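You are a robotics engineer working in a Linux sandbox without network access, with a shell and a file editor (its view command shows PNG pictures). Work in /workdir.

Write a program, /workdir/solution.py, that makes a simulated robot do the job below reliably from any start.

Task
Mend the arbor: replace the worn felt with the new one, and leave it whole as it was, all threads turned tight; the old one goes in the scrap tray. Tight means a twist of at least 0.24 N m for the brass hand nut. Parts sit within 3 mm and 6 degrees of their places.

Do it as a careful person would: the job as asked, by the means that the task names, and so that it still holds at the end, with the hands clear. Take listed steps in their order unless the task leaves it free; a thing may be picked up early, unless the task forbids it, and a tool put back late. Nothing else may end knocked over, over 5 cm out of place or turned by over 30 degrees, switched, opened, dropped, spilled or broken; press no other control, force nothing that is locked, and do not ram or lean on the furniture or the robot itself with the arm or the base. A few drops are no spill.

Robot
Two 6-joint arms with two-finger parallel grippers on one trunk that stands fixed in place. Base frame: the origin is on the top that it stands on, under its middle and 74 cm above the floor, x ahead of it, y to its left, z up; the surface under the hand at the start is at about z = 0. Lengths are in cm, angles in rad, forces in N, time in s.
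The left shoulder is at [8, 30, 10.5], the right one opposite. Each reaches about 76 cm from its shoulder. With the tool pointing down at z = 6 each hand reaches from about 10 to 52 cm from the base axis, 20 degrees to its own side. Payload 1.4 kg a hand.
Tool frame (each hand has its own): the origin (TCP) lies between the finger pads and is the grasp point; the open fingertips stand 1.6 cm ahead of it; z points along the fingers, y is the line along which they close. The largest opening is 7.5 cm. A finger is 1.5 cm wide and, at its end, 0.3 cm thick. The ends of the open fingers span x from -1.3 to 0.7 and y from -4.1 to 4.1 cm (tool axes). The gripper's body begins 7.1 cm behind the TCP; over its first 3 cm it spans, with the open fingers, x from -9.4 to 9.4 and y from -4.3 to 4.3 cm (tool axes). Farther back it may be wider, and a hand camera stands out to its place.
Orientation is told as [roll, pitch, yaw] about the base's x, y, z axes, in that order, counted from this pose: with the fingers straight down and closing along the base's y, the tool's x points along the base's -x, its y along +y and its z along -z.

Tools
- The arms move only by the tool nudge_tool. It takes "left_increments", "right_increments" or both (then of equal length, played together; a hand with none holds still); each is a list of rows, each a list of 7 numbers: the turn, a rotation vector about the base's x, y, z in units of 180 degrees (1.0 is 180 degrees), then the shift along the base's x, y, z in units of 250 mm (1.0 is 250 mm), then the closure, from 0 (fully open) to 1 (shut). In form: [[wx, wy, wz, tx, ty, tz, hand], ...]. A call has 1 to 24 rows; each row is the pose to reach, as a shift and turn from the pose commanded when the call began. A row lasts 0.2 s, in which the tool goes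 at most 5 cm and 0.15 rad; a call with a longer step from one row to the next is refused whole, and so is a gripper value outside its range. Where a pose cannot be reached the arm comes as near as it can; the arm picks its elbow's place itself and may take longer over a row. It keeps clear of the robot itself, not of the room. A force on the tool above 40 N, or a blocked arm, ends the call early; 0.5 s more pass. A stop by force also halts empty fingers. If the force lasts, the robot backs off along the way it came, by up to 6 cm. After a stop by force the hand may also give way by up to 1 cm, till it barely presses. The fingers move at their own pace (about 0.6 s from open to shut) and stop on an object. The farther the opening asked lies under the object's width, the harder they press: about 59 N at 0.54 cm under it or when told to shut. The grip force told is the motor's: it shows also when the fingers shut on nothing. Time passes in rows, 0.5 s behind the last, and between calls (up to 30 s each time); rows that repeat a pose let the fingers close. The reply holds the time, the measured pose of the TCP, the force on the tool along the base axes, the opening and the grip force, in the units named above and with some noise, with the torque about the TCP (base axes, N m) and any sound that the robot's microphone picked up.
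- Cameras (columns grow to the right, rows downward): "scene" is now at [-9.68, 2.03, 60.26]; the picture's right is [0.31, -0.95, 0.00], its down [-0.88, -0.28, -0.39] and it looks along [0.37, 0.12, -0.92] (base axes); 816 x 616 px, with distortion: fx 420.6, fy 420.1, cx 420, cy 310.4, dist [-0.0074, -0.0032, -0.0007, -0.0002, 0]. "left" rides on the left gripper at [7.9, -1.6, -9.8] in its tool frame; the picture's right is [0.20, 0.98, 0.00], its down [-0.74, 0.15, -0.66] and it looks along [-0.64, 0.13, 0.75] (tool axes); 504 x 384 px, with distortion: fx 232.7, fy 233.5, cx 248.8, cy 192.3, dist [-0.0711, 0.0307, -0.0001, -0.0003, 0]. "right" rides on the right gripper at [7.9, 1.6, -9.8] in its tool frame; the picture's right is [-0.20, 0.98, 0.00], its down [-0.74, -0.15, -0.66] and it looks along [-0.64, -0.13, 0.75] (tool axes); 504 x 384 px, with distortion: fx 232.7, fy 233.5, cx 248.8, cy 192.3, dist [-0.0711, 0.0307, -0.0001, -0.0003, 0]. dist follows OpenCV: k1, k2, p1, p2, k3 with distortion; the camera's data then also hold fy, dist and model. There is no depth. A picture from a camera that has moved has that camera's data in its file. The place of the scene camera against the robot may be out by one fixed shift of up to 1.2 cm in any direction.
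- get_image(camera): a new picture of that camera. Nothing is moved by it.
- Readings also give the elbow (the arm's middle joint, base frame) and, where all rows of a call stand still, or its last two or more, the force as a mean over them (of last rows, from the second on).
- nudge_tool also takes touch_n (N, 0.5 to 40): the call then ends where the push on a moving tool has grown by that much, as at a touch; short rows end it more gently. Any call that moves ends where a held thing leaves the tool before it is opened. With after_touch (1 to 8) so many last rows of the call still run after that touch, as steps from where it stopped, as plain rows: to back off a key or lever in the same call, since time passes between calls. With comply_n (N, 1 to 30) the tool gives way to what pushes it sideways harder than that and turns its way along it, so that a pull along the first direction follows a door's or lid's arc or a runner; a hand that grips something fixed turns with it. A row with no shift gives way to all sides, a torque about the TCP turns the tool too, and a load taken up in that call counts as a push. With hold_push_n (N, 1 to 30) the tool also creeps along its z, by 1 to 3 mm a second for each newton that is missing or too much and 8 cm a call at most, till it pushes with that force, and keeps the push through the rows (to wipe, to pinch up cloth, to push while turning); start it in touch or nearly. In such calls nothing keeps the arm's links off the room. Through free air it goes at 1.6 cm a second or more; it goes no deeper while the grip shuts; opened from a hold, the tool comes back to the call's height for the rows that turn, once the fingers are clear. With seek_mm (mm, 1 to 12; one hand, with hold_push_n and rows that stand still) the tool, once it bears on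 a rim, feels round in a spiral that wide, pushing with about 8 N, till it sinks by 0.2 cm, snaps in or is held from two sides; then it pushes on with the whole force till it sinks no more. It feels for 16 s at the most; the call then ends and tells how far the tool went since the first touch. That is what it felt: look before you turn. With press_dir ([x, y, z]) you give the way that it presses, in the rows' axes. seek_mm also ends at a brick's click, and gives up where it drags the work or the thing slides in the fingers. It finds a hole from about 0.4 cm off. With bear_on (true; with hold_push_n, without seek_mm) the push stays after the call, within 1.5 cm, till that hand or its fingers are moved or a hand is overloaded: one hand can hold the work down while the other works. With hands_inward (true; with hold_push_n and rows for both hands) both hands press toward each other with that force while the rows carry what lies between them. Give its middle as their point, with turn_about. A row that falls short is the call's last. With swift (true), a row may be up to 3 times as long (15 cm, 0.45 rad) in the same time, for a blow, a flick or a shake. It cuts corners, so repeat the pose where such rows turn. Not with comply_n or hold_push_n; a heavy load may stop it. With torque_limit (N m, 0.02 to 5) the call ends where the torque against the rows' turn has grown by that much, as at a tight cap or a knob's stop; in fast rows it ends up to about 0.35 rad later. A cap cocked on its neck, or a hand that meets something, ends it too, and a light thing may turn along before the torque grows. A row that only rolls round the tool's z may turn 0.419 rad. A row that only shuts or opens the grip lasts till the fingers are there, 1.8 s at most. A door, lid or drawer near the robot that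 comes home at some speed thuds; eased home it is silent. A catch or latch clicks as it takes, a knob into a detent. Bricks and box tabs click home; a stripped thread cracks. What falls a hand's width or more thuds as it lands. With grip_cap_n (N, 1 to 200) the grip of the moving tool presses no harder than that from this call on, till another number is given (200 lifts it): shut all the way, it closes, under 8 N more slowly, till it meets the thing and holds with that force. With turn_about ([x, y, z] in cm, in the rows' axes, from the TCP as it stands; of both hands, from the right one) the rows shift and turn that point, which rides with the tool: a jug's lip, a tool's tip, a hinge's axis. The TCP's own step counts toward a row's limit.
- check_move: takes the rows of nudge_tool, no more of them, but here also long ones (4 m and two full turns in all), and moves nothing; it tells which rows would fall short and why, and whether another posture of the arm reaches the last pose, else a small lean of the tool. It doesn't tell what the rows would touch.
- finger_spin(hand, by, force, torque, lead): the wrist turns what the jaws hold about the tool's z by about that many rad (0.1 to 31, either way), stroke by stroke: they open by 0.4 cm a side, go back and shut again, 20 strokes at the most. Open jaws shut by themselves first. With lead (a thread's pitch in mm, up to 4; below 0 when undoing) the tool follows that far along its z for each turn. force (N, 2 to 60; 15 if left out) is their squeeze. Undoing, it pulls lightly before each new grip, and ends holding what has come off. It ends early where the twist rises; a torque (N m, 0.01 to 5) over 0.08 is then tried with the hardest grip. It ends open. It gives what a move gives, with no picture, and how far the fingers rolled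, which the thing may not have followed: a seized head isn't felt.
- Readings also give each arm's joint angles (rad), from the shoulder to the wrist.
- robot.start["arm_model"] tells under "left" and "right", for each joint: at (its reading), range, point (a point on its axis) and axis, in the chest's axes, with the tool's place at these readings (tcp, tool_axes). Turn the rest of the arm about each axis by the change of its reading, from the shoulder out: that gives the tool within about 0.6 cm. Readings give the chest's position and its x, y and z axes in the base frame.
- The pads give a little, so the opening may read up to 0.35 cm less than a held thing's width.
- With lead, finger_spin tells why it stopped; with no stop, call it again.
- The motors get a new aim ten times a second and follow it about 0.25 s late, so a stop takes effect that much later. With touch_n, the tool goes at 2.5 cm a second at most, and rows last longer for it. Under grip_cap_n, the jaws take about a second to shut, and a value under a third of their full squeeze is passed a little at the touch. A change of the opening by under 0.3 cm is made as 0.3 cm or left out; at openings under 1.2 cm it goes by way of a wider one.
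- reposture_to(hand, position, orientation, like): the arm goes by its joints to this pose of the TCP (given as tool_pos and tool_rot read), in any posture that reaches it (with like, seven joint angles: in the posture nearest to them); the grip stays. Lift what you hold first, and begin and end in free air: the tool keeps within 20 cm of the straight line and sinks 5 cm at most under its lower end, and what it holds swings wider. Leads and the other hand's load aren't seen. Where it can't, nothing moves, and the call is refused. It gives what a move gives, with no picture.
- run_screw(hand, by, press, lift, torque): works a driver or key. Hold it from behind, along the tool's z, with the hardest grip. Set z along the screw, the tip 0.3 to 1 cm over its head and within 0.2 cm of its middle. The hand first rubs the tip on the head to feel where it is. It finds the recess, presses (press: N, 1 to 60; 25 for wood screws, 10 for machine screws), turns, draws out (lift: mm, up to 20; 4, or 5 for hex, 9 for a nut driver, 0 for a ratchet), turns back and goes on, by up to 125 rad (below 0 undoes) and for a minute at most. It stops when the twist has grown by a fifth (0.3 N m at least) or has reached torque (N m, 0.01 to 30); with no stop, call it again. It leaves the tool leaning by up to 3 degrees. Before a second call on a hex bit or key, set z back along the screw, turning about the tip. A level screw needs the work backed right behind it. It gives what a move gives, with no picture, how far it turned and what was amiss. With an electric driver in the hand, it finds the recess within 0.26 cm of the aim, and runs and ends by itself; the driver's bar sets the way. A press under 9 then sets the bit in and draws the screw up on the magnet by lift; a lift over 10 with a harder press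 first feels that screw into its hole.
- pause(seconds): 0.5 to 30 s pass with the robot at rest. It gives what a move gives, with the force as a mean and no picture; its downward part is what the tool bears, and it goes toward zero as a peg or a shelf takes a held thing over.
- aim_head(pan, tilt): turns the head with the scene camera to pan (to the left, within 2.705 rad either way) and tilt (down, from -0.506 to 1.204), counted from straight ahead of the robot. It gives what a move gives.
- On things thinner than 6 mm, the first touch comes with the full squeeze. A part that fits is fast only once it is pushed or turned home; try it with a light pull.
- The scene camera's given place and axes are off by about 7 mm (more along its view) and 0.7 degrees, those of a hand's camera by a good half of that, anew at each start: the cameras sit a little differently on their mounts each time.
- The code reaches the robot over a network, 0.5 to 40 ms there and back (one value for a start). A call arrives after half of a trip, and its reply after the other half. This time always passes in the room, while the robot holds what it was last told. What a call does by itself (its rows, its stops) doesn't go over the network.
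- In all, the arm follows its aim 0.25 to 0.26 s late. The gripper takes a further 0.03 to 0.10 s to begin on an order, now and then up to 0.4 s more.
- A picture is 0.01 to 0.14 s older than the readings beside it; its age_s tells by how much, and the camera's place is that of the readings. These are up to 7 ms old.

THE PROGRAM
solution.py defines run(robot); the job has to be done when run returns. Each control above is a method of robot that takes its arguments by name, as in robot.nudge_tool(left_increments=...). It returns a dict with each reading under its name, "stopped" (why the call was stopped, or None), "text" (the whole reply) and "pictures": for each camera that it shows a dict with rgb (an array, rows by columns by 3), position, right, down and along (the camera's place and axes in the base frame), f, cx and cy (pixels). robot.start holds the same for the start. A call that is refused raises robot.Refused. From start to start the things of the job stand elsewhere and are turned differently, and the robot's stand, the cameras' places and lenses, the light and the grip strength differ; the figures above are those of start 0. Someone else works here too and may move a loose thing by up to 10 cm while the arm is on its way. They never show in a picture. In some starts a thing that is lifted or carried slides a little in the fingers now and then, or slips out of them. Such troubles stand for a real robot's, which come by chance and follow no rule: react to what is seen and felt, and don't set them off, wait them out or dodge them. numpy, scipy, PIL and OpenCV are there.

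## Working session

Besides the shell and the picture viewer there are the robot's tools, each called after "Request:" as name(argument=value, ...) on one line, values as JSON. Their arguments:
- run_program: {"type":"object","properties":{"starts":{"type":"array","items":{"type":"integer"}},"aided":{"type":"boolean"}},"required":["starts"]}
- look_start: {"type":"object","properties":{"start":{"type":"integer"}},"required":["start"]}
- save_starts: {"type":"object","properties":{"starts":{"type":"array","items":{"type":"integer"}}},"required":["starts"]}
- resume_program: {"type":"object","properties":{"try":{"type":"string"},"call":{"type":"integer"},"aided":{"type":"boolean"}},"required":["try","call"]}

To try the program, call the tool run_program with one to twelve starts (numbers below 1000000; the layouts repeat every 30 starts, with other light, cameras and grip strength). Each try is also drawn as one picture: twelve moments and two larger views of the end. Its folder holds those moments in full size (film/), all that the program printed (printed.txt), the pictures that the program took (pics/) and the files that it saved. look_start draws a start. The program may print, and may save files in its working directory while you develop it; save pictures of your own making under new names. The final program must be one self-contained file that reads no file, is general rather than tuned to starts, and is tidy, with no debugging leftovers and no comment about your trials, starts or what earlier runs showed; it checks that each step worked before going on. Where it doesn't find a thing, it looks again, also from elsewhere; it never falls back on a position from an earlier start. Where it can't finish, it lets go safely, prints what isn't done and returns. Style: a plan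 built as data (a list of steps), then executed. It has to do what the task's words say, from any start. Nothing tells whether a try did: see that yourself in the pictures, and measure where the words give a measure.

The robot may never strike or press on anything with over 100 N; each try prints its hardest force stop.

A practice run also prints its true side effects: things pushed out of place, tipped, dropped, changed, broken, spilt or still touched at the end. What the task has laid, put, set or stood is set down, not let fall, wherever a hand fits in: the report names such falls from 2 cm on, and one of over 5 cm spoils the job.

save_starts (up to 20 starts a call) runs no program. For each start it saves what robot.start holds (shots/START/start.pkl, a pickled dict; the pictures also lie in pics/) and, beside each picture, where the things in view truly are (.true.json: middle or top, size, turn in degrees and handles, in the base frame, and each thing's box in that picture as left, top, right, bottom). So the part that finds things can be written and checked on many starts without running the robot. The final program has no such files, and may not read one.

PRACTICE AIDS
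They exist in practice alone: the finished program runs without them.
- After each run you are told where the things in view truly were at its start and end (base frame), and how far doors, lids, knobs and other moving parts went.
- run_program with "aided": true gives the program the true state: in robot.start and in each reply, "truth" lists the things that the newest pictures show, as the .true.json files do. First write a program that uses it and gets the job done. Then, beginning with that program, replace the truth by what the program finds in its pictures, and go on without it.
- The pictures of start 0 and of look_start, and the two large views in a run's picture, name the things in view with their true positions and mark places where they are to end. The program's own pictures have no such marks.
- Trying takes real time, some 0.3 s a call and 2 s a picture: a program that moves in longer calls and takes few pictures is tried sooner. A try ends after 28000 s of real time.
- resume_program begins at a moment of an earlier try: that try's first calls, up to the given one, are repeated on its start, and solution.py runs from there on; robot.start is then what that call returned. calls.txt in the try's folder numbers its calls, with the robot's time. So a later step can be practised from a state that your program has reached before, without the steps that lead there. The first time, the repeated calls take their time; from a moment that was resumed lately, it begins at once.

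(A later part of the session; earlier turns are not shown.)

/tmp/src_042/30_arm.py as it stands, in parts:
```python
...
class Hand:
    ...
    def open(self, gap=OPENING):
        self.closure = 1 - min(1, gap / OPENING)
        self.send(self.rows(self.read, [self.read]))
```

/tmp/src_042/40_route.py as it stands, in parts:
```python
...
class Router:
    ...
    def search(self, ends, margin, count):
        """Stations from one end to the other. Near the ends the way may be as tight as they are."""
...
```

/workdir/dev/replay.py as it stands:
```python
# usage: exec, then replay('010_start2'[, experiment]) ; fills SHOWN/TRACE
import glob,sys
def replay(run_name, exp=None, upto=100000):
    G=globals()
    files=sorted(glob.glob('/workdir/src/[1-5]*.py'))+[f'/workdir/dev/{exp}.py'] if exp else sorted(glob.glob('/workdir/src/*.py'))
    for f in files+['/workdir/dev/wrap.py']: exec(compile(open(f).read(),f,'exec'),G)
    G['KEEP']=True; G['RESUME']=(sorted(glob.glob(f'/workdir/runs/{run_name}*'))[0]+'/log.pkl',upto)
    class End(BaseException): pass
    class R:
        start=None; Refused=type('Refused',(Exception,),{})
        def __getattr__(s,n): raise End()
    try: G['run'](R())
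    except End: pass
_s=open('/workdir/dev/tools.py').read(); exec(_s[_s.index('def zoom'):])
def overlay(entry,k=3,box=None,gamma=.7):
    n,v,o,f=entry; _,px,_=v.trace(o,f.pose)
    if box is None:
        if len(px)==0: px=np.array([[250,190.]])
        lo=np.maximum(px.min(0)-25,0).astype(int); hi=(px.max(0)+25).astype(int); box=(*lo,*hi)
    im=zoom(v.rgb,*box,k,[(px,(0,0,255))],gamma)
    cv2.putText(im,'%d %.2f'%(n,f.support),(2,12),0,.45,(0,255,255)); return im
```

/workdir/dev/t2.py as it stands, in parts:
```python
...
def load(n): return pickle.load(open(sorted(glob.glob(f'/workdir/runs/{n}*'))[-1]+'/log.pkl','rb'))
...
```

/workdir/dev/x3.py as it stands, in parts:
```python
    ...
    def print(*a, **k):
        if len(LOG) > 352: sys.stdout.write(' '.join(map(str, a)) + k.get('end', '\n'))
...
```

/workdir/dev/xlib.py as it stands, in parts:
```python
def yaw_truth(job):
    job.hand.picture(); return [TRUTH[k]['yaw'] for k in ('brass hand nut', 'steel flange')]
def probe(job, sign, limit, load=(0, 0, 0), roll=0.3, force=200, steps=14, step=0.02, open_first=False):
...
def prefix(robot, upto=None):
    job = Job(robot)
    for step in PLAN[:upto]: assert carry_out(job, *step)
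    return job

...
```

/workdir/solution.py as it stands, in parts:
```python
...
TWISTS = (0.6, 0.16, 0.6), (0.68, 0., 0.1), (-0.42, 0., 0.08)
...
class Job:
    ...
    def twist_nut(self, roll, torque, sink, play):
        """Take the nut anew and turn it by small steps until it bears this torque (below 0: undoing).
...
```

```bash
cd /workdir; python3 - <<'E'
import pickle,numpy as np
L=pickle.load(open('runs/044_start10/log.pkl','rb'))
print(L[335][2]['text'])
print(L[335][2]['stopped'])
last=None
for i in range(300,620):
    n,kw,r=L[i]
    for t in r.get('truth',[]):
        if t['name']=='brass hand nut' and n=='get_image':
            o={x['name'][:5]:(x['centre'],x['yaw'],x['tilt'],x['foot_top_z']) for x in r['truth'] if x['name'] in('brass hand nut','steel flange','new felt')}
            print(i,*[f"{k} {v[0][2]} y{v[1]} t{v[2]} {v[3]}" for k,v in o.items()], [k for k in t if k not in('name','centre','size','yaw','tilt','foot_top_z','box')])
E
```

```text
t: 623.2
left_tool_pos: [18.34, 6.05, 14.42]
left_tool_rot: [-0.022, -0.078, -1.248]
left_force: [-1.3, 1.0, 0.8]
left_moment: [-0.04, 0.15, -0.06]
left_finger_gap: 3.43
left_gripper_force: 51.7
left_joint angles: [1.1, 0.089, 0.0, 1.646, 1.332, 1.538, -0.148]
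left_elbow: [8.0, 26.08, 36.79]
right_tool_pos: [39.82, -29.66, 11.87]
right_tool_rot: [0.007, 0.03, 0.016]
right_force: [0.5, -0.3, 1.1]
right_moment: [0.02, 0.03, 0.0]
right_finger_gap: 7.49
right_gripper_force: 0.1
right_joint angles: [0.007, 0.463, 0.0, 1.285, 1.424, 1.564, -0.009]
right_elbow: [19.81, -29.89, 34.1]
left joints allow a turn about the tool's z of: [1.92, -2.269]
chest position: [-0.0, 0.03, 10.51]
chest axes: [[1.0, 0.0, 0.0], [0.0, 1.0, 0.0], [0.0, 0.0, 1.0]]
head pan, tilt: [0.166, 1.126]
stopped in row 14 (left hand): the torque grew by the amount asked; the commanded pose is now the measured one
stopped in row 14 (left hand): the torque grew by the amount asked; the commanded pose is now the measured one
302 new f 9.7 y162.0 t0 [8.4, 10.9] steel 11.5 y-91.0 t0 [10.9, 12.0] brass 13.3 y70.0 t0 [12.3, 14.2] []
308 new f 9.7 y162.0 t0 [8.4, 10.9] steel 11.5 y-91.0 t0 [10.9, 12.0] brass 13.2 y-109.0 t0 [12.3, 14.2] []
316 new f 9.7 y162.0 t0 [8.4, 10.9] steel 11.5 y-91.0 t0 [10.9, 12.0] brass 13.1 y74.0 t0 [12.2, 14.1] []
323 new f 9.7 y162.0 t0 [8.4, 10.9] steel 11.5 y-91.0 t0 [10.9, 12.0] brass 13.0 y-108.0 t0 [12.1, 14.0] []
331 new f 9.7 y162.0 t0 [8.4, 10.9] steel 11.5 y-91.0 t0 [10.9, 12.0] brass 12.9 y73.0 t0 [12.0, 13.9] []
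338 new f 9.6 y161.0 t0 [8.4, 10.9] steel 11.4 y-91.0 t0 [10.9, 12.0] brass 12.9 y-30.0 t0 [12.0, 13.9] []
355 new f 9.6 y161.0 t0 [8.4, 10.9] steel 11.4 y-92.0 t0 [10.8, 11.9] brass 12.9 y-48.0 t0 [11.9, 13.8] []
365 new f 9.6 y161.0 t0 [8.4, 10.9] steel 11.4 y-92.0 t0 [10.8, 11.9] brass 12.9 y-49.0 t0 [11.9, 13.8] []
375 new f 9.6 y161.0 t0 [8.4, 10.9] steel 11.4 y-92.0 t0 [10.8, 11.9] brass 12.9 y-43.0 t0 [11.9, 13.8] []
387 new f 9.6 y161.0 t0 [8.4, 10.9] steel 11.4 y-92.0 t0 [10.8, 11.9] brass 12.9 y-49.0 t0 [11.9, 13.8] []
396 new f 9.6 y161.0 t0 [8.4, 10.9] steel 11.4 y-92.0 t0 [10.8, 11.9] brass 12.9 y-49.0 t0 [11.9, 13.8] []
406 new f 9.6 y161.0 t0 [8.4, 10.9] steel 11.4 y-92.0 t0 [10.8, 11.9] brass 12.9 y-44.0 t0 [11.9, 13.8] []
417 new f 9.6 y161.0 t0 [8.4, 10.9] steel 11.4 y-92.0 t0 [10.8, 11.9] brass 12.9 y-49.0 t0 [11.9, 13.8] []
427 new f 9.6 y161.0 t0 [8.4, 10.9] steel 11.4 y-92.0 t0 [10.8, 11.9] brass 12.9 y-49.0 t0 [11.9, 13.8] []
436 new f 9.6 y161.0 t0 [8.4, 10.9] steel 11.4 y-92.0 t0 [10.8, 11.9] brass 12.9 y-44.0 t0 [11.9, 13.8] []
446 new f 9.6 y161.0 t0 [8.4, 10.9] steel 11.4 y-92.0 t0 [10.8, 11.9] brass 12.9 y-49.0 t0 [11.9, 13.8] []
457 new f 9.6 y161.0 t0 [8.4, 10.9] steel 11.4 y-92.0 t0 [10.8, 11.9] brass 12.9 y-49.0 t0 [11.9, 13.8] []
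467 new f 9.6 y161.0 t0 [8.4, 10.9] steel 11.4 y-92.0 t0 [10.8, 11.9] brass 12.9 y-44.0 t0 [11.9, 13.8] []
478 new f 9.6 y161.0 t0 [8.4, 10.9] steel 11.4 y-92.0 t0 [10.8, 11.9] brass 12.9 y-49.0 t0 [11.9, 13.8] []
488 new f 9.6 y161.0 t0 [8.4, 10.9] steel 11.4 y-92.0 t0 [10.8, 11.9] brass 12.9 y-49.0 t0 [11.9, 13.8] []
498 new f 9.6 y161.0 t0 [8.4, 10.9] steel 11.4 y-92.0 t0 [10.8, 11.9] brass 12.9 y-42.0 t0 [11.9, 13.8] []
509 new f 9.6 y161.0 t0 [8.4, 10.9] steel 11.4 y-92.0 t0 [10.8, 11.9] brass 12.9 y-49.0 t0 [11.9, 13.8] []
523 new f 9.6 y161.0 t0 [8.4, 10.9] steel 11.4 y-92.0 t0 [10.8, 11.9] brass 12.9 y-49.0 t0 [11.9, 13.8] []
541 new f 9.6 y161.0 t0 [8.4, 10.9] steel 11.4 y-92.0 t0 [10.8, 11.9] brass 12.9 y-49.0 t0 [11.9, 13.8] []
551 new f 9.6 y161.0 t0 [8.4, 10.9] steel 11.4 y-92.0 t0 [10.8, 11.9] brass 12.9 y-49.0 t0 [11.9, 13.8] []
563 new f 9.6 y161.0 t0 [8.4, 10.9] steel 11.4 y-92.0 t0 [10.8, 11.9] brass 12.9 y-44.0 t0 [11.9, 13.8] []
565 new f 9.6 y161.0 t0 [8.4, 10.9] steel 11.4 y-92.0 t0 [10.8, 11.9] brass 12.9 y-44.0 t0 [11.9, 13.8] []
582 new f 9.6 y161.0 t0 [8.4, 10.9] steel 11.4 y-92.0 t0 [10.8, 11.9] brass 12.9 y-49.0 t0 [11.9, 13.8] []
590 new f 9.6 y161.0 t0 [8.4, 10.9] steel 11.4 y-92.0 t0 [10.8, 11.9] brass 12.9 y-49.0 t0 [11.9, 13.8] []
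600 new f 9.6 y161.0 t0 [8.4, 10.9] steel 11.4 y-92.0 t0 [10.8, 11.9] brass 12.9 y-44.0 t0 [11.9, 13.8] []
611 new f 9.6 y161.0 t0 [8.4, 10.9] steel 11.4 y-92.0 t0 [10.8, 11.9] brass 12.9 y-49.0 t0 [11.9, 13.8] []
619 new f 9.6 y161.0 t0 [8.4, 10.9] steel 11.4 y-92.0 t0 [10.8, 11.9] brass 12.9 y-49.0 t0 [11.9, 13.8] []
```

```bash
cd /workdir; cat dev/tight.py; cat dev/x6.py; cat dev/x7.py; cat dev/xlib.py; cat dev/exp.sh; for i in 027 028 029 030 031 032 033; do for r in runs/$i*; do echo "== $r"; head -c 700 $r/printed.txt; done; done | cut -c1-220 | head -90
```

```text
import sys,re,glob
for d in sys.argv[1:]:
    for f in sorted(glob.glob(f'/workdir/runs/{d}*/trace.txt')):
        L=open(f).read().split('\n')
        try: i=next(k for k,l in enumerate(L) if l.lstrip().startswith('twist_nut'))
        except StopIteration: continue
        print('==',f.split('/')[-2]); cur=[]; fz=[]; ys=[]; head=''
        def flush():
            if cur: print('  ',head,'Fz%.0f'%(sum(fz)/len(fz)),'d%.2f'%(ys[-1]-ys[0]),' '.join(cur if len(cur)<13 else cur[:4]+['..']+cur[-7:]))
        for k,l in enumerate(L[i:],i):
            if 'twist_nut' in l and '=' not in l or 'UNDO' in l: 
                flush(); cur=[]; fz=[]; ys=[]; head=' '.join(l.split()[-3:-1])+':'
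            m=re.search(r'yaw(\S+) F \[\S+ \S+ (\S+)\] Mz (\S+) gap (\S+)',l)
            if m and 'turn_nut' in L[k-1]: cur.append('%d'%round(abs(100*float(m.group(3))))); fz.append(float(m.group(2))); ys.append(float(m.group(1)))
        flush()


def run(robot):
    job = Job(robot); job.survey(); job.calibrate()
    job.regrip_nut(-STROKE / 2); job.turn_nut(STROKE)
    job.regrip_nut(-STROKE / 2); job.turn_nut(1.5)
    job.screw_on(NUT); job.tighten(NUT); job.withdraw()
    job.stack[NEW_FELT] = job.stack.pop(WORN_FELT)

import re, json
def run(robot):
    robot = robot.robot
    hand = Hand(robot); router = Router(hand, None, None); out = []
    def probe(x, y, roll):
        hub = [20, 20, 16, roll]
        st = np.array([hub, [x, y, 14, roll], [x, y, 0.5, roll]], float)
        poses = router.poses(st)
        text = robot.check_move(left_increments=hand.rows(hand.read, poses))['text']
        out.append((x, y, roll, bool(router.reachable(np.array([[x, y, 1.8, roll]], float))[0]), text))
    for x in range(-4, 15, 2):
        for y in range(8, 25, 2):
            if np.hypot(x - 6, y - 30) < 9 or np.hypot(x, y) < 8: continue
            for roll in (-1.9, -1.3, -0.65, 0, 0.65, 1.3, 1.9): probe(x, y, roll)
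    for x, y in ((8, 4), (8, 0), (8, -4), (10, 0), (12, 0), (16, 26), (18, 28), (18, 32), (20, 30), (22, 30), (16, 22), (6,-8), (4,-12), (4,-16)):
        for roll in (-1.9, -1.3, -0.65, 0, 0.65, 1.3, 1.9): probe(x, y, roll)
    for r in (46, 48, 50, 52, 54, 56):
        for roll in (-1.9, -1.3, -0.65, 0, 0.65, 1.3, 1.9): probe(6 + r * np.cos(-1.1), 30 + r * np.sin(-1.1), roll)
    json.dump(out, open('probe.json', 'w'))

def yaw_truth(job):
    job.hand.picture(); return [TRUTH[k]['yaw'] for k in ('brass hand nut', 'steel flange')]
def probe(job, sign, limit, load=(0, 0, 0), roll=0.3, force=200, steps=14, step=0.02, open_first=False):
    hand = job.hand
    job.regrip_nut(roll, force); gap = hand.gap
    if np.any(load): hand.go(hand.tool.moved(np.array(load, float)), pace=0.3)
    F = hand.force; y0 = hand.tool; ms = []
    for _ in range(steps):
        job.turn_nut(sign * step); ms.append(hand.moment[2])
        if -sign * hand.moment[2] > limit: break
    turned = y0.way_to(hand.tool)[1][2]
    if open_first: job.let_go()
    if np.any(load): hand.go(hand.tool.moved(-np.array(load, float)), pace=0.3)
    if not open_first: job.let_go()
    print('undo ' if sign > 0 else 'tight', load, 'r%.1f' % roll, 'gap', gap, 'F', F.round(0), 'turned %.2f' % turned, ' '.join('%d' % round(abs(100 * m)) for m in ms[-16:]), yaw_truth(job))
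    job.held, job.grasp = NUT, grasp_of(NUT)
    return abs(hand.moment[2]), ms
def prefix(robot, upto=None):
    job = Job(robot)
    for step in PLAN[:upto]: assert carry_out(job, *step)
    return job

def to_stop(job, limit):
    for _ in range(5):
        ms = probe(job, -1, limit, (0, 0, -1), steps=36, step=0.03, roll=0.6, open_first=True)[1]
        if len(ms) < 36: return
#!/bin/bash
# exp.sh RUN CALL FILE : that run's own program + experiment, resumed at the call
cd /workdir; d=$(ls -d runs/$1* | tail -1)
python3 - "$d" "$2" "$3" <<'PY'
import sys
d,call,f=sys.argv[1:]
s=open(d+'/solution.py').read(); i=s.index('# ======== development wrapper')
w=open('dev/wrap.py').read().replace('RESUME = None',"RESUME = ('/workdir/%s/log.pkl', %s)"%(d,call)).replace('UNDO = True','UNDO = False')
open('solution.py','w').write(s[:i]+open('dev/xlib.py').read()+open(f).read()+w)
PY
python3 -m py_compile solution.py; rm -rf __pycache__; grep "^$2 " $d/calls.txt
== runs/027_start0
The arbor is mended.
undo -0.71 -0.26 9
calls 393 real 853 cpu 20 troubles []
== runs/027_start1
put the new felt on the spindle: the new felt is not where it should be
The arbor is mended.
undo -0.77 -0.6 9
calls 377 real 771 cpu 19 troubles ['TROUBLE in steer the new felt is not where it should be [(0.98, 118), (0.05, 55)]']
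== runs/027_start10
The arbor is mended.
undo -0.89 -0.63 10
calls 462 real 985 cpu 18 troubles []
== runs/027_start3
The arbor is mended.
undo -0.62 -0.44 6
calls 341 real 817 cpu 19 troubles []
== runs/027_start4
put the new felt on the spindle: the new felt is not where it should be
The arbor is mended.
undo -0.27 -0.11 12
calls 373 real 847 cpu 16 troubles ['TROUBLE in steer the new felt is not where it should be [(0.86, 121), (0.23, 86)]']
== runs/027_start7
The arbor is mended.
undo -0.9 -0.73 8
calls 419 real 821 cpu 17 troubles []
== runs/027_start8
The arbor is mended.
undo -0.64 -0.1 9
calls 326 real 762 cpu 19 troubles []
== runs/027_start9
The arbor is mended.
undo -0.8 -0.63 7
calls 364 real 768 cpu 17 troubles []
== runs/028_start4
put the new felt on the spindle: the new felt is not where it should be
undo  (0, 0, 0) r0.3 gap 3.44 F [ 2. -0.  0.] turned 0.07 7 15 13 6 24 41 [-115.0, -88.0]
undo  (0, 0, 0) r0.0 gap 3.48 F [-1.  1.  0.] turned 0.01 12 25 39 [-115.0, -88.0]
tight (0, 0, 0) r0.3 gap 3.44 F [-1.  0.  0.] turned -0.02 15 19 35 47 56 71 [-115.0, -88.0]
tight (0, 0, 1) r0.3 gap 3.44 F [-3.  4. -9.] turned -0.01 26 42 59 67 [-116.0, -88.0]
tight (0, 0, 1) r0.3 gap 3.44 F [-1.  4. -7.] turned -0.01 24 40 53 68 [-118.0, -88.0]
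tight (0, 0, 0) r0.3 gap 3.44 F [ 0. -3. -0.] turned -0.01 7 21 43 55 70 [-118.0, -88.0]
tight (0, 0, -1) r0.3 gap 3.44 F [ 2. -4.  9.] turned -0.27 6 6 7 4 9 10 2 6 8 7 5 5 7 5 [-133.0, -== runs/029_start4
put the new felt on the spindle: the new felt is not where it should be
tight (0, 0, -1) r0.3 gap 3.44 F [ 2. -2.  8.] turned -0.79 11 6 9 8 14 9 7 12 11 8 5 4 6 11 7 11 8 7 10 5 [-162.0, -88.0]
tight (0, 0, -1) r0.3 gap 3.52 F [ 2. -2.  8.] turned -0.59 11 4 7 8 12 9 10 4 11 21 41 36 28 13 43 49 67 [177.0, -88.0]
tight (0, 0, -2) r0.3 gap 3.44 F [ 2. -6. 16.] turned -0.07 4 25 63 72 [177.0, -88.0]
tight (0, 0, -2) r0.3 gap 3.44 F [ 1. -4. 14.] turned -0.07 11 37 55 72 [177.0, -88.0]
tight (0, 0, -3) r0.3 gap 3.44 F [ 2. -5. 23.] turned -0.08 4 31 51 67 [177.0, -88.0]
tight (0, 0, -3) r0.3 gap 3.44 F [ 2. -4. 21.] turned -0.07 1 29 49 71 [177.0, -88.0]
undo  (0, 0, -1) r0.3 gap 3.44 F [ 2. -== runs/030_start4
undo  (0, 0, -1) r0.2 gap 3.44 F [ 2. -3.  9.] turned 0.22 2 11 13 10 7 5 9 9 13 11 6 10 [-78.0, -90.0]
undo  (0, 0, 0) r0.2 gap 3.52 F [-1.  3.  0.] turned 0.22 5 5 5 7 0 3 6 5 7 6 11 11 [-66.0, -90.0]
tight (0, 0, 0) r0.3 gap 3.48 F [ 0.  1. -0.] turned -0.78 9 13 9 11 11 12 3 12 7 7 12 12 9 15 1 7 21 11 23 26 [-104.0, -90.0]
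tight (0, 0, 0) r0.3 gap 3.52 F [0. 0. 1.] turned -0.74 17 51 44 49 30 11 18 18 18 20 15 20 31 29 17 10 10 22 23 42 [-132.0, -91.0]
tight (0, 0, -1) r0.3 gap 3.52 F [ 2. -4.  9.] turned -0.78 8 4 5 4 1 11 5 7 6 4 5 8 7 11 6 1 14 4 8 8 [-176.0, -91.0]
tight (0, 0, -1) r0.3 gap 3.44 F [ 1. -2.  7.] turned -0.63 2 9 3 2 8 4 7 5 7 9 5 11 8 6 9 29 55 84 [149.0, -91.0]
tigh== runs/031_start4
undo  (0, 0, 0.4) r0.2 gap 3.44 F [-2.  3. -4.] turned 0.23 10 17 12 11 10 5 12 6 5 4 3 1 [-77.0, -90.0]
A: stop under push, low torque
tight (0, 0, -1) r0.6 gap 3.48 F [ 2. -4.  9.] turned -1.06 8 6 3 11 7 7 5 5 7 8 10 8 6 6 4 7 [-133.0, -90.0]
tight (0, 0, -1) r0.6 gap 3.44 F [ 2. -5.  9.] turned -1.05 6 4 5 11 8 5 4 10 10 7 11 10 2 8 7 9 [168.0, -90.0]
tight (0, 0, -1) r0.6 gap 3.44 F [ 2. -3.  7.] turned -1.06 6 8 8 6 9 8 10 3 13 10 9 11 7 9 9 9 [108.0, -90.0]
tight (0, 0, -1) r0.6 gap 3.44 F [ 3. -4. 10.] turned -0.04 6 6 41 [106.0, -90.0]
undo  (0, 0, 0.4) r0.3 gap 3.52 F [-2.  4. -5.] turned 0.21 5 5 3 9 9 5 2 2 2 0 8 3 [118.0, -90.0]
B: stop under push, high torque
tight (0, 0, -1) r== runs/032_start4
undo  (0, 0, 0) r-0.3 gap 3.44 F [ 0. -1.  0.] turned 0.78 9 0 9 4 5 8 14 11 [-47.0, -90.0]
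T1 pull on a free nut
tight (0, 0, 0.8) r0.3 gap 3.52 F [-3.  5. -9.] turned -0.23 8 10 10 8 6 6 8 12 3 7 12 7 [-60.0, -90.0]
T1b pull to the lock
tight (0, 0, 0.5) r0.6 gap 3.52 F [-2.  1. -4.] turned -0.45 5 6 8 5 6 8 8 9 7 5 7 3 7 10 15 16 [-86.0, -90.0]
tight (0, 0, 0.5) r0.6 gap 3.52 F [-3.  3. -6.] turned -0.43 19 22 18 23 20 22 26 26 31 26 43 35 38 33 32 31 [-105.0, -91.0]
tight (0, 0, 0.5) r0.6 gap 3.44 F [-2.  2. -5.] turned -0.16 4 19 17 27 28 35 44 44 30 38 52 56 65 [-110.0, -92.0]
undo  (0, 0, 0) r0.3 gap 3.48 F [-1.  2. -0.] turned 0.18 6 6 27 16 20 30 25 7 8 8 [-102.0, -92.0]
T4 neutral,== runs/033_start11
undo -0.95 -0.76 9 Fz 2 nut -159.0 twists 8
calls 177 real 333 cpu 6 troubles []
== runs/033_start12
undo -0.32 -0.1 8 Fz 1 nut -145.0 twists 3
calls 90 real 201 cpu 5 troubles []
== runs/033_start13
undo -0.99 -0.34 10 Fz 2 nut -155.0 twists 5
calls 162 real 312 cpu 5 troubles []
== runs/033_start15
undo -0.28 -0.13 4 Fz 1 nut -125.0 twists 14
calls 227 real 439 cpu 6 troubles []
== runs/033_start16
undo -0.3 -0.08 7 Fz 1 nut -145.0 twists 7
calls 154 real 319 cpu 6 troubles []
```

```bash
cd /workdir; for i in 028 029 030 031 032; do for r in runs/$i*; do echo "== $r"; cat $r/printed.txt; done; done | cut -c1-170 | sed 's/gap [0-9.]* //'
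```

```text
== runs/028_start4
put the new felt on the spindle: the new felt is not where it should be
undo  (0, 0, 0) r0.3 F [ 2. -0.  0.] turned 0.07 7 15 13 6 24 41 [-115.0, -88.0]
undo  (0, 0, 0) r0.0 F [-1.  1.  0.] turned 0.01 12 25 39 [-115.0, -88.0]
tight (0, 0, 0) r0.3 F [-1.  0.  0.] turned -0.02 15 19 35 47 56 71 [-115.0, -88.0]
tight (0, 0, 1) r0.3 F [-3.  4. -9.] turned -0.01 26 42 59 67 [-116.0, -88.0]
tight (0, 0, 1) r0.3 F [-1.  4. -7.] turned -0.01 24 40 53 68 [-118.0, -88.0]
tight (0, 0, 0) r0.3 F [ 0. -3. -0.] turned -0.01 7 21 43 55 70 [-118.0, -88.0]
tight (0, 0, -1) r0.3 F [ 2. -4.  9.] turned -0.27 6 6 7 4 9 10 2 6 8 7 5 5 7 5 [-133.0, -88.0]
tight (1.5, 0, 0) r0.3 F [-8. -1. -0.] turned -0.23 6 21 29 20 24 35 8 27 20 19 7 4 16 29 [-134.0, -88.0]
tight (-1.5, 0, 0) r0.3 F [5. 1. 0.] turned -0.24 15 25 32 40 47 51 50 36 31 29 24 17 32 37 [-134.0, -88.0]
tight (0, 1.5, 0) r0.3 F [  1. -11.   3.] turned -0.22 4 2 3 3 9 22 48 47 50 36 23 20 38 36 [-142.0, -88.0]
tight (0, -1.5, 0) r0.3 F [0. 7. 0.] turned -0.01 33 55 71 [-142.0, -88.0]
undo  (0, 0, 1) r0.3 F [-2.  3. -3.] turned 0.09 8 10 5 8 17 22 29 42 [-142.0, -88.0]
undo  (0, 0, 0) r0.0 F [1. 0. 0.] turned 0.01 26 26 33 50 [-142.0, -88.0]
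undo  (0, 0, 0) r0.3 F [-1.  1.  0.] turned 0.18 12 9 3 10 20 36 37 44 62 70 65 80 77 79 [-142.0, -88.0]
calls 569 real 367 cpu 18 troubles ['TROUBLE in steer the new felt is not where it should be [(0.86, 121), (0.23, 86)]']
== runs/029_start4
put the new felt on the spindle: the new felt is not where it should be
tight (0, 0, -1) r0.3 F [ 2. -2.  8.] turned -0.79 11 6 9 8 14 9 7 12 11 8 5 4 6 11 7 11 8 7 10 5 [-162.0, -88.0]
tight (0, 0, -1) r0.3 F [ 2. -2.  8.] turned -0.59 11 4 7 8 12 9 10 4 11 21 41 36 28 13 43 49 67 [177.0, -88.0]
tight (0, 0, -2) r0.3 F [ 2. -6. 16.] turned -0.07 4 25 63 72 [177.0, -88.0]
tight (0, 0, -2) r0.3 F [ 1. -4. 14.] turned -0.07 11 37 55 72 [177.0, -88.0]
tight (0, 0, -3) r0.3 F [ 2. -5. 23.] turned -0.08 4 31 51 67 [177.0, -88.0]
tight (0, 0, -3) r0.3 F [ 2. -4. 21.] turned -0.07 1 29 49 71 [177.0, -88.0]
undo  (0, 0, -1) r0.3 F [ 2. -5.  9.] turned 0.27 10 13 12 15 13 6 8 10 13 8 5 10 11 7 [-165.0, -88.0]
undo  (0, 1.5, -0.5) r0.3 F [-1. -9.  7.] turned 0.26 16 8 11 7 16 12 15 9 14 12 11 16 12 10 [-150.0, -88.0]
undo  (0, 0, -2) r0.3 F [ 2. -2. 14.] turned 0.27 8 16 10 8 12 15 8 8 8 8 11 11 6 14 [-134.0, -88.0]
undo  (0, 0, 0) r0.3 F [-0.  2. -0.] turned 0.48 9 7 6 6 7 0 4 4 5 4 9 4 1 4 13 6 5 8 3 9 2 4 7 11 8 [-107.0, -88.0]
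undo  (0, 0, 0) r0.3 F [-1.  2.  0.] turned 0.48 3 5 5 6 4 3 2 8 6 10 1 3 4 3 4 2 8 13 2 1 1 7 3 2 8 [-81.0, -88.0]
tight (0, 0, 0) r0.3 F [ 0. -1.  0.] turned -0.49 9 14 4 8 8 7 4 11 9 9 7 5 9 10 7 6 9 3 7 12 8 12 12 9 6 [-109.0, -88.0]
undo  (0, 0, 0) r0.3 F [-1. -1.  0.] turned 0.29 6 9 5 1 0 3 9 2 6 5 2 3 3 0 3 [-93.0, -88.0]
calls 635 real 411 cpu 22 troubles ['TROUBLE in steer the new felt is not where it should be [(0.86, 121), (0.23, 86)]']
== runs/030_start4
undo  (0, 0, -1) r0.2 F [ 2. -3.  9.] turned 0.22 2 11 13 10 7 5 9 9 13 11 6 10 [-78.0, -90.0]
undo  (0, 0, 0) r0.2 F [-1.  3.  0.] turned 0.22 5 5 5 7 0 3 6 5 7 6 11 11 [-66.0, -90.0]
tight (0, 0, 0) r0.3 F [ 0.  1. -0.] turned -0.78 9 13 9 11 11 12 3 12 7 7 12 12 9 15 1 7 21 11 23 26 [-104.0, -90.0]
tight (0, 0, 0) r0.3 F [0. 0. 1.] turned -0.74 17 51 44 49 30 11 18 18 18 20 15 20 31 29 17 10 10 22 23 42 [-132.0, -91.0]
tight (0, 0, -1) r0.3 F [ 2. -4.  9.] turned -0.78 8 4 5 4 1 11 5 7 6 4 5 8 7 11 6 1 14 4 8 8 [-176.0, -91.0]
tight (0, 0, -1) r0.3 F [ 1. -2.  7.] turned -0.63 2 9 3 2 8 4 7 5 7 9 5 11 8 6 9 29 55 84 [149.0, -91.0]
tight (0, 0, -1) r0.3 F [ 2. -3.  7.] turned -0.07 14 20 49 66 [149.0, -91.0]
tight (0, 0, 0) r0.3 F [ 0. -2.  1.] turned -0.06 16 22 30 43 53 56 63 72 [149.0, -91.0]
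undo  (0, 0, 0) r0.3 F [ 0. -1.  1.] turned 0.01 24 33 40 67 [149.0, -91.0]
undo  (0, 0, -0.5) r0.3 F [ 1. -2.  4.] turned 0.21 12 11 10 9 9 14 15 15 23 8 8 19 [161.0, -91.0]
undo  (0, 0, -1) r0.3 F [ 2. -3. 10.] turned 0.23 7 1 9 4 12 6 8 6 10 3 10 9 [174.0, -91.0]
calls 241 real 394 cpu 7 troubles []
== runs/031_start4
undo  (0, 0, 0.4) r0.2 F [-2.  3. -4.] turned 0.23 10 17 12 11 10 5 12 6 5 4 3 1 [-77.0, -90.0]
A: stop under push, low torque
tight (0, 0, -1) r0.6 F [ 2. -4.  9.] turned -1.06 8 6 3 11 7 7 5 5 7 8 10 8 6 6 4 7 [-133.0, -90.0]
tight (0, 0, -1) r0.6 F [ 2. -5.  9.] turned -1.05 6 4 5 11 8 5 4 10 10 7 11 10 2 8 7 9 [168.0, -90.0]
tight (0, 0, -1) r0.6 F [ 2. -3.  7.] turned -1.06 6 8 8 6 9 8 10 3 13 10 9 11 7 9 9 9 [108.0, -90.0]
tight (0, 0, -1) r0.6 F [ 3. -4. 10.] turned -0.04 6 6 41 [106.0, -90.0]
undo  (0, 0, 0.4) r0.3 F [-2.  4. -5.] turned 0.21 5 5 3 9 9 5 2 2 2 0 8 3 [118.0, -90.0]
B: stop under push, high torque
tight (0, 0, -1) r0.6 F [ 2. -4.  9.] turned -0.63 51 68 60 59 56 48 40 36 40 16 26 26 53 55 64 86 [106.0, -90.0]
undo  (0, 0, 0.4) r0.3 F [-1.  2. -4.] turned 0.27 7 11 5 2 1 6 7 1 8 3 0 5 8 1 [121.0, -90.0]
C: stop, twist with pull, push only
tight (0, 0, -1) r0.6 F [ 2. -3.  9.] turned -0.27 4 7 4 7 3 7 6 4 8 42 [106.0, -90.0]
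tight (0, 0, 0.4) r0.3 F [-3.  4. -5.] turned -0.24 22 29 53 50 48 44 34 32 26 27 11 8 18 26 [106.0, -90.0]
tight (0, 0, -1) r0.3 F [ 2. -3.  7.] turned 0.00  [106.0, -90.0]
undo  (0, 0, 0.4) r0.3 F [-2.  3. -4.] turned 0.26 3 1 8 2 5 6 6 2 6 4 9 6 6 5 [121.0, -90.0]
D: stop, low twist with pull
tight (0, 0, -1) r0.6 F [ 3. -4.  9.] turned -0.26 5 7 8 4 1 3 3 8 7 31 [106.0, -90.0]
tight (0, 0, 0.4) r0.3 F [-1.  2. -4.] turned -0.01 22 38 [106.0, -90.0]
undo  (0, 0, 0.4) r0.3 F [-2.  3. -4.] turned 0.27 5 13 11 1 1 9 10 5 1 1 3 1 5 10 [121.0, -90.0]
calls 377 real 531 cpu 7 troubles []
== runs/032_start4
undo  (0, 0, 0) r-0.3 F [ 0. -1.  0.] turned 0.78 9 0 9 4 5 8 14 11 [-47.0, -90.0]
T1 pull on a free nut
tight (0, 0, 0.8) r0.3 F [-3.  5. -9.] turned -0.23 8 10 10 8 6 6 8 12 3 7 12 7 [-60.0, -90.0]
T1b pull to the lock
tight (0, 0, 0.5) r0.6 F [-2.  1. -4.] turned -0.45 5 6 8 5 6 8 8 9 7 5 7 3 7 10 15 16 [-86.0, -90.0]
tight (0, 0, 0.5) r0.6 F [-3.  3. -6.] turned -0.43 19 22 18 23 20 22 26 26 31 26 43 35 38 33 32 31 [-105.0, -91.0]
tight (0, 0, 0.5) r0.6 F [-2.  2. -5.] turned -0.16 4 19 17 27 28 35 44 44 30 38 52 56 65 [-110.0, -92.0]
undo  (0, 0, 0) r0.3 F [-1.  2. -0.] turned 0.18 6 6 27 16 20 30 25 7 8 8 [-102.0, -92.0]
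T4 neutral, wait
tight (0, 0, 0) r0.6 F [ 1. -3.  2.] turned -0.22 13 27 22 30 16 31 35 49 60 54 18 56 41 55 64 72 [-112.0, -93.0]
undo  (0, 0, 0) r0.3 F [-2.  0. -1.] turned 0.15 0 14 11 9 12 11 10 23 17 31 [-109.0, -92.0]
T2 push 0.25, 0.5
tight (0, 0, 0) r0.6 F [ 1. -2.  1.] turned -0.34 8 9 0 18 15 1 4 6 12 29 27 38 46 56 56 71 [-119.0, -93.0]
undo  (0, 0, -0.25) r0.3 F [ 2. -3.  3.] turned 0.00  [-119.0, -93.0]
undo  (0, 0, 0) r0.3 F [-0. -1.  0.] turned 0.01 11 35 52 [-119.0, -93.0]
tight (0, 0, 0) r0.6 F [-1.  0. -0.] turned -0.46 36 19 32 34 7 5 29 26 12 29 25 10 26 24 10 6 [-133.0, -93.0]
tight (0, 0, 0) r0.6 F [-0.  0.  0.] turned -0.12 8 36 48 57 57 70 6 28 53 62 74 [-137.0, -93.0]
undo  (0, 0, -0.5) r0.3 F [ 1. -3.  5.] turned 0.00  [-137.0, -93.0]
undo  (0, 0, 0) r0.3 F [ 0.  2. -1.] turned 0.01 10 24 38 [-137.0, -93.0]
finger_spin
undo  (0, 0, 0) r-0.3 F [-0.  1. -0.] turned 1.39 43 8 10 9 16 26 46 19 11 31 23 14 9 11 [-75.0, -93.0]
['fingers rolled: 0.332', 'strokes: 2', 'stopped: the twist at the wrist rose to the torque asked for'] [-106.0, -94.0]
un_path>.Trouble: the arm was stopped (stopped in row 2 (left hand): the force on the tool passed its limit at 40 N (the readings are from after the stop); the commanded 

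calls 336 real 499 cpu 7 troubles ['TROUBLE in regrip_nut the arm was stopped (stopped in row 2 (left hand): the force on the ']
```

```bash
cd /workdir; cat > dev/yaws.py <<'E'
import pickle,sys,glob,re,numpy as np
# per run: cumulative nut turn (deg) at each look while screwing down, relative flange/felt yaw
for d in sys.argv[1:]:
  for f in sorted(glob.glob(f'/workdir/runs/{d}*/log.pkl')):
    T=open(f.replace('log.pkl','trace.txt')).read().split('\n')
    try: i=next(k for k,l in enumerate(T) if l.lstrip().startswith('twist_nut'))
    except StopIteration: continue
    c0=int(re.search(r'#(\d+)',' '.join(T[i:i+4])).group(1))
    L=pickle.load(open(f,'rb')); out=[]
    for n,kw,r in L[c0:c0+260]:
        o={x['name'][:5]:x for x in r.get('truth',[])}
        if n=='get_image' and 'brass' in o and 'steel' in o:
            s='%d'%o['brass']['yaw']
            if not out or out[-1]!=s: out.append(s)
            last=o
    if out: print(f.split('/')[-2],' '.join(out[:16]),'| tops',[last[k]['foot_top_z'] for k in ('brass','steel','new f') if k in last],'F',last['steel']['yaw'])
E
python3 dev/yaws.py 044 040 039 037
```

```text
044_start10 -30 -48 -49 -43 -49 -44 -49 -44 -49 -44 -49 -42 -49 -44 -49 | tops [[11.9, 13.8], [10.8, 11.9], [8.4, 10.9]] F -92.0
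044_start11 -84 -120 -154 -174 170 | tops [[12.0, 13.9], [10.9, 12.0], [8.4, 10.9]] F 28.0
044_start14 -86 -118 -135 | tops [[12.0, 13.9], [10.9, 12.0], [8.4, 10.9]] F -86.0
044_start15 134 99 70 | tops [[12.0, 13.9], [10.9, 12.0], [8.4, 10.9]] F -92.0
044_start16 -175 166 162 128 106 105 | tops [[12.0, 13.9], [10.9, 12.0], [8.4, 10.9]] F -105.0
044_start2 -73 -104 | tops [[12.0, 13.9], [10.9, 12.0], [8.4, 10.9]] F -91.0
044_start4 54 45 | tops [[12.0, 13.9], [10.9, 12.0], [8.4, 10.9]] F -113.0
044_start5 -49 -85 -116 | tops [[12.0, 13.9], [10.9, 12.0], [8.4, 10.9]] F -92.0
044_start7 115 79 43 42 | tops [[12.0, 13.9], [10.9, 12.0], [8.4, 10.9]] F -91.0
044_start9 -134 -163 | tops [[12.0, 13.9], [10.9, 12.0], [8.4, 10.9]] F -54.0
040_start17 -98 -133 -160 | tops [[12.0, 13.9], [10.9, 12.0], [8.4, 10.9]] F -93.0
040_start20 -126 -162 | tops [[12.0, 13.9], [10.9, 12.0], [8.4, 10.9]] F -44.0
040_start22 -66 -102 -136 | tops [[12.0, 13.9], [10.9, 12.0], [8.4, 10.9]] F -100.0
039_start13 73 42 | tops [[12.0, 13.9], [10.9, 12.0], [8.4, 10.9]] F -90.0
039_start19 -77 -110 -135 | tops [[12.0, 13.9], [10.9, 12.0], [8.4, 10.9]] F -91.0
039_start23 177 | tops [[12.0, 13.9], [10.9, 12.0], [8.4, 10.9]] F -91.0
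039_start24 -121 -130 -159 | tops [[12.0, 13.9], [10.9, 12.0], [8.4, 10.9]] F -82.0
039_start26 66 32 12 4 | tops [[12.0, 13.9], [10.9, 12.0], [8.4, 10.9]] F -92.0
039_start27 -90 -96 -97 -95 -110 -108 -111 -107 -143 -179 | tops [[12.0, 13.9], [10.9, 12.0], [8.4, 10.9]] F -92.0
039_start29 -177 159 | tops [[12.0, 13.9], [10.9, 12.0], [8.4, 10.9]] F -79.0
039_start3 34 11 | tops [[12.0, 13.9], [10.9, 12.0], [8.4, 10.9]] F -90.0
039_start8 -91 -128 -163 -164 | tops [[12.0, 13.9], [10.9, 12.0], [8.4, 10.9]] F -79.0
037_start13 -124 -159 175 | tops [[12.0, 13.9], [10.9, 12.0], [8.4, 10.9]] F -106.0
037_start14 -65 -100 | tops [[12.0, 13.9], [10.9, 12.0], [8.4, 10.9]] F -94.0
037_start19 -176 164 165 | tops [[12.0, 13.9], [10.9, 12.0], [8.4, 10.9]] F -80.0
037_start2 161 | tops [[12.0, 13.9], [10.9, 12.0], [8.4, 10.9]] F -86.0
037_start21 -90 -121 -127 | tops [[12.0, 13.9], [10.9, 12.0], [8.4, 10.9]] F -107.0
037_start25 -89 -125 -133 -132 -136 -133 -155 | tops [[12.0, 13.9], [10.9, 12.0], [8.4, 10.9]] F -92.0
037_start28 -78 -111 -144 -162 | tops [[12.0, 13.9], [10.9, 12.0], [8.4, 10.9]] F -81.0
037_start5 -91 -129 -155 | tops [[12.0, 13.9], [10.9, 12.0], [8.4, 10.9]] F -90.0
```

```bash
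cd /workdir; sed -n '370,378p' runs/044_start10/calls.txt | cut -c1-100; cat > dev/x8.py <<'E'
def run(robot):
    job = prefix(robot, 8)
    roll = 1.2
    for k in range(3): stood, roll = job.twist_nut(roll, *TWISTS[k])
    print('A at the stop', yaw_truth(job))
    probe(job, -1, 0.6, steps=20)
    probe(job, 1, 0.42, (0, 0, 0.3), steps=8)
    print('B back off 2.4')
    probe(job, 1, 0.6, roll=-1.2, steps=24, step=0.1)
    for _ in range(4):
        if probe(job, -1, 0.66, roll=0.8, steps=36, step=0.03)[0] > 0.66: break
    probe(job, 1, 0.42, steps=8)
    print('C back off 5')
    for _ in range(2): probe(job, 1, 0.9, (0, 0, -0.5), roll=-1.2, steps=24, step=0.1, open_first=True)
    probe(job, -1, 0.5, roll=1.2, steps=24, step=0.1)
    for _ in range(5):
        if probe(job, -1, 0.66, (0, 0, 0.3), roll=0.8, steps=36, step=0.03)[0] > 0.66: break
    probe(job, 1, 0.42, steps=8)
E
dev/exp.sh 044_start10 373 dev/x8.py; sed -i 's/^DROPS, DROP_RATE = .*/DROPS, DROP_RATE = 0, 0.014/' solution.py; cat /tmp/rp.py; python3 /tmp/rp.py 044_start10 373 6
```

```text
370 650.6 s nudge_tool
371 651.4 s nudge_tool
372 652.1 s nudge_tool
373 652.8 s nudge_tool
374 653.6 s nudge_tool
375 654.3 s nudge_tool
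376 655.0 s nudge_tool
377 655.1 s get_image
378 655.9 s nudge_tool
373 652.8 s nudge_tool
import sys
exec(open('/workdir/dev/replay.py').read())
replay(sys.argv[1],upto=int(sys.argv[2])); print('\n'.join(l[:200] for l in TRACE[-int(sys.argv[3]):]))
unscrew the nut and lay it aside: the part slipped out of the fingers
unscrew the nut and lay it aside: the part slipped out of the fingers
calls 374 real 26 cpu 26 troubles ['TROUBLE in set_down the part slipped out of the fingers []', 'TROUBLE in pick_up the part slipped out of the fingers [(0.94, 67), (0.93, 116), (0.39, 16']
 turn_nut 0.02
   #372 t654 n1 d [ 0.   -0.    0.01] w0.02 -> [18.55  6.17 14.4 ] yaw-0.066 F [0.5, -1.1, 0.5] Mz -0.08 gap 3.46
   #373 t654 n1 d [0. 0. 0.] w0.00 -> [18.54  6.13 14.44] yaw-0.058 F [0.2, -1.3, 0.5] Mz -0.04 gap 4.98
twist_nut = (False,0.96)
twist_nut 0.96 0.60 0.16 0.60
 regrip_nut 0.96 200
```

Request:
resume_program(try="runs/044_start10", call=375, aided=true)

```text
start 10: the program ran to its end; ended at 1016 s after 442 calls; force stops 0; side effects: none; picture: runs/045_start10/film.png
truly, at the start (base frame, cm): new felt middle [22.2, 28.3, 1.3], turned -115.0 degrees; steel flange middle [19.0, 7.0, 11.5], turned -90.0 degrees; brass hand nut middle [19.0, 7.0, 12.9], turned -90.0 degrees; worn felt middle [19.0, 7.0, 9.7], turned -90.0 degrees; tray top [15.0, -10.0, 0.4], turned -90.0 degrees; dial gauge middle [23.0, 50.0, 6.2], turned -90.0 degrees; gauge holder middle [23.0, 50.0, 2.4], turned -90.0 degrees; leaflet middle [38.7, 0.5, 13.3], turned -89.0 degrees; scrap tray middle [15.0, -10.0, 1.5], turned -90.0 degrees; black clamp knob middle [9.0, 45.0, 1.1], turned 90.0 degrees; leaflet middle [41.9, 68.0, 13.3], turned -90.0 degrees; blue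 gauge arm middle [10.4, 53.0, 1.2], turned -86.0 degrees; granite gauge stand middle [18.0, 68.0, 9.1], turned -90.0 degrees
truly, at the end (base frame, cm): new felt middle [19.0, 7.0, 9.6], turned 161.0 degrees; steel flange middle [19.0, 7.0, 11.4], turned -92.0 degrees; brass hand nut middle [19.0, 7.0, 12.9], turned 8.0 degrees; worn felt middle [15.0, -10.4, 1.7], turned -108.0 degrees; tray top [15.0, -10.0, 0.4], turned -90.0 degrees; leaflet middle [38.7, 0.5, 13.3], turned -89.0 degrees; scrap tray middle [15.0, -10.0, 1.5], turned -90.0 degrees; black clamp knob middle [9.0, 45.0, 1.1], turned 90.0 degrees
unscrew the nut and lay it aside: the part slipped out of the fingers
unscrew the nut and lay it aside: the part slipped out of the fingers
A at the stop [-43.0, -92.0]
tight (0, 0, 0) r0.3 gap 3.5 F [-0.  0.  0.] turned -0.34 10 20 45 48 57 49 46 37 31 28 23 12 31 37 39 46 [-49.0, -92.0]
undo  (0, 0, 0.3) r0.3 gap 3.5 F [-3.  2. -3.] turned 0.15 7 4 4 8 9 1 5 9 [-40.0, -92.0]
B back off 2.4
undo  (0, 0, 0) r-1.2 gap 3.5 F [1. 1. 0.] turned 2.38 12 13 12 10 12 5 6 10 9 7 14 12 10 9 9 4 [96.0, -92.0]
tight (0, 0, 0) r0.8 gap 3.46 F [ 0. -2.  1.] turned -1.07 4 4 4 10 6 9 11 5 7 6 6 2 9 8 10 7 [32.0, -92.0]
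tight (0, 0, 0) r0.8 gap 3.43 F [-1.  0.  0.] turned -1.06 10 8 13 8 10 12 5 10 7 3 5 7 7 5 12 6 [-29.0, -92.0]
tight (0, 0, 0) r0.8 gap 3.43 F [ 0. -2.  1.] turned -0.48 7 7 7 11 3 9 3 4 4 8 15 7 14 39 57 75 [-55.0, -92.0]
tight (0, 0, 0) r0.8 gap 3.46 F [ 2. -1.  2.] turned -0.01 28 46 67 [-55.0, -92.0]
undo  (0, 0, 0) r0.3 gap 3.46 F [0. 0. 2.] turned 0.05 0 12 21 21 45 [-55.0, -92.0]
C back off 5
undo  (0, 0, -0.5) r-1.2 gap 3.43 F [ 1. -3.  5.] turned 2.39 13 12 9 10 9 11 15 10 6 13 0 1 10 3 10 7 [82.0, -91.0]
undo  (0, 0, -0.5) r-1.2 gap 3.5 F [ 2. -2.  5.] turned 2.38 11 5 6 11 8 8 8 3 8 9 10 5 6 6 9 12 [-142.0, -91.0]
tight (0, 0, 0) r1.2 gap 3.53 F [-1.  0.  0.] turned -2.39 7 7 12 3 8 12 4 3 3 9 9 17 4 7 7 12 [81.0, -91.0]
tight (0, 0, 0.3) r0.8 gap 3.5 F [-1.  3. -5.] turned -1.06 6 4 7 11 13 8 13 0 6 11 8 1 8 17 23 14 [27.0, -91.0]
tight (0, 0, 0.3) r0.8 gap 3.46 F [-3.  1. -3.] turned -0.08 8 31 31 60 58 71 [23.0, -91.0]
tight (0, 0, 0.3) r0.8 gap 3.5 F [-3.  2. -4.] turned -0.15 22 30 24 19 27 48 58 78 [19.0, -92.0]
tight (0, 0, 0.3) r0.8 gap 3.5 F [ 0. -1. -1.] turned -0.29 17 36 34 36 15 27 21 52 47 15 48 63 75 [12.0, -92.0]
tight (0, 0, 0.3) r0.8 gap 3.5 F [ 0. -2. -5.] turned -0.35 21 33 51 52 56 50 40 33 30 18 22 39 46 64 73 [8.0, -92.0]
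undo  (0, 0, 0) r0.3 gap 3.46 F [ 0.  2. -0.] turned 0.10 11 25 18 11 16 24 42 41 [8.0, -92.0]
calls 816 real 436 cpu 29 troubles ['TROUBLE in set_down the part slipped out of the fingers []', 'TROUBLE in pick_up the part slipped out of the fingers [(0.94, 67), (0.93, 116), (0.39, 16']
```

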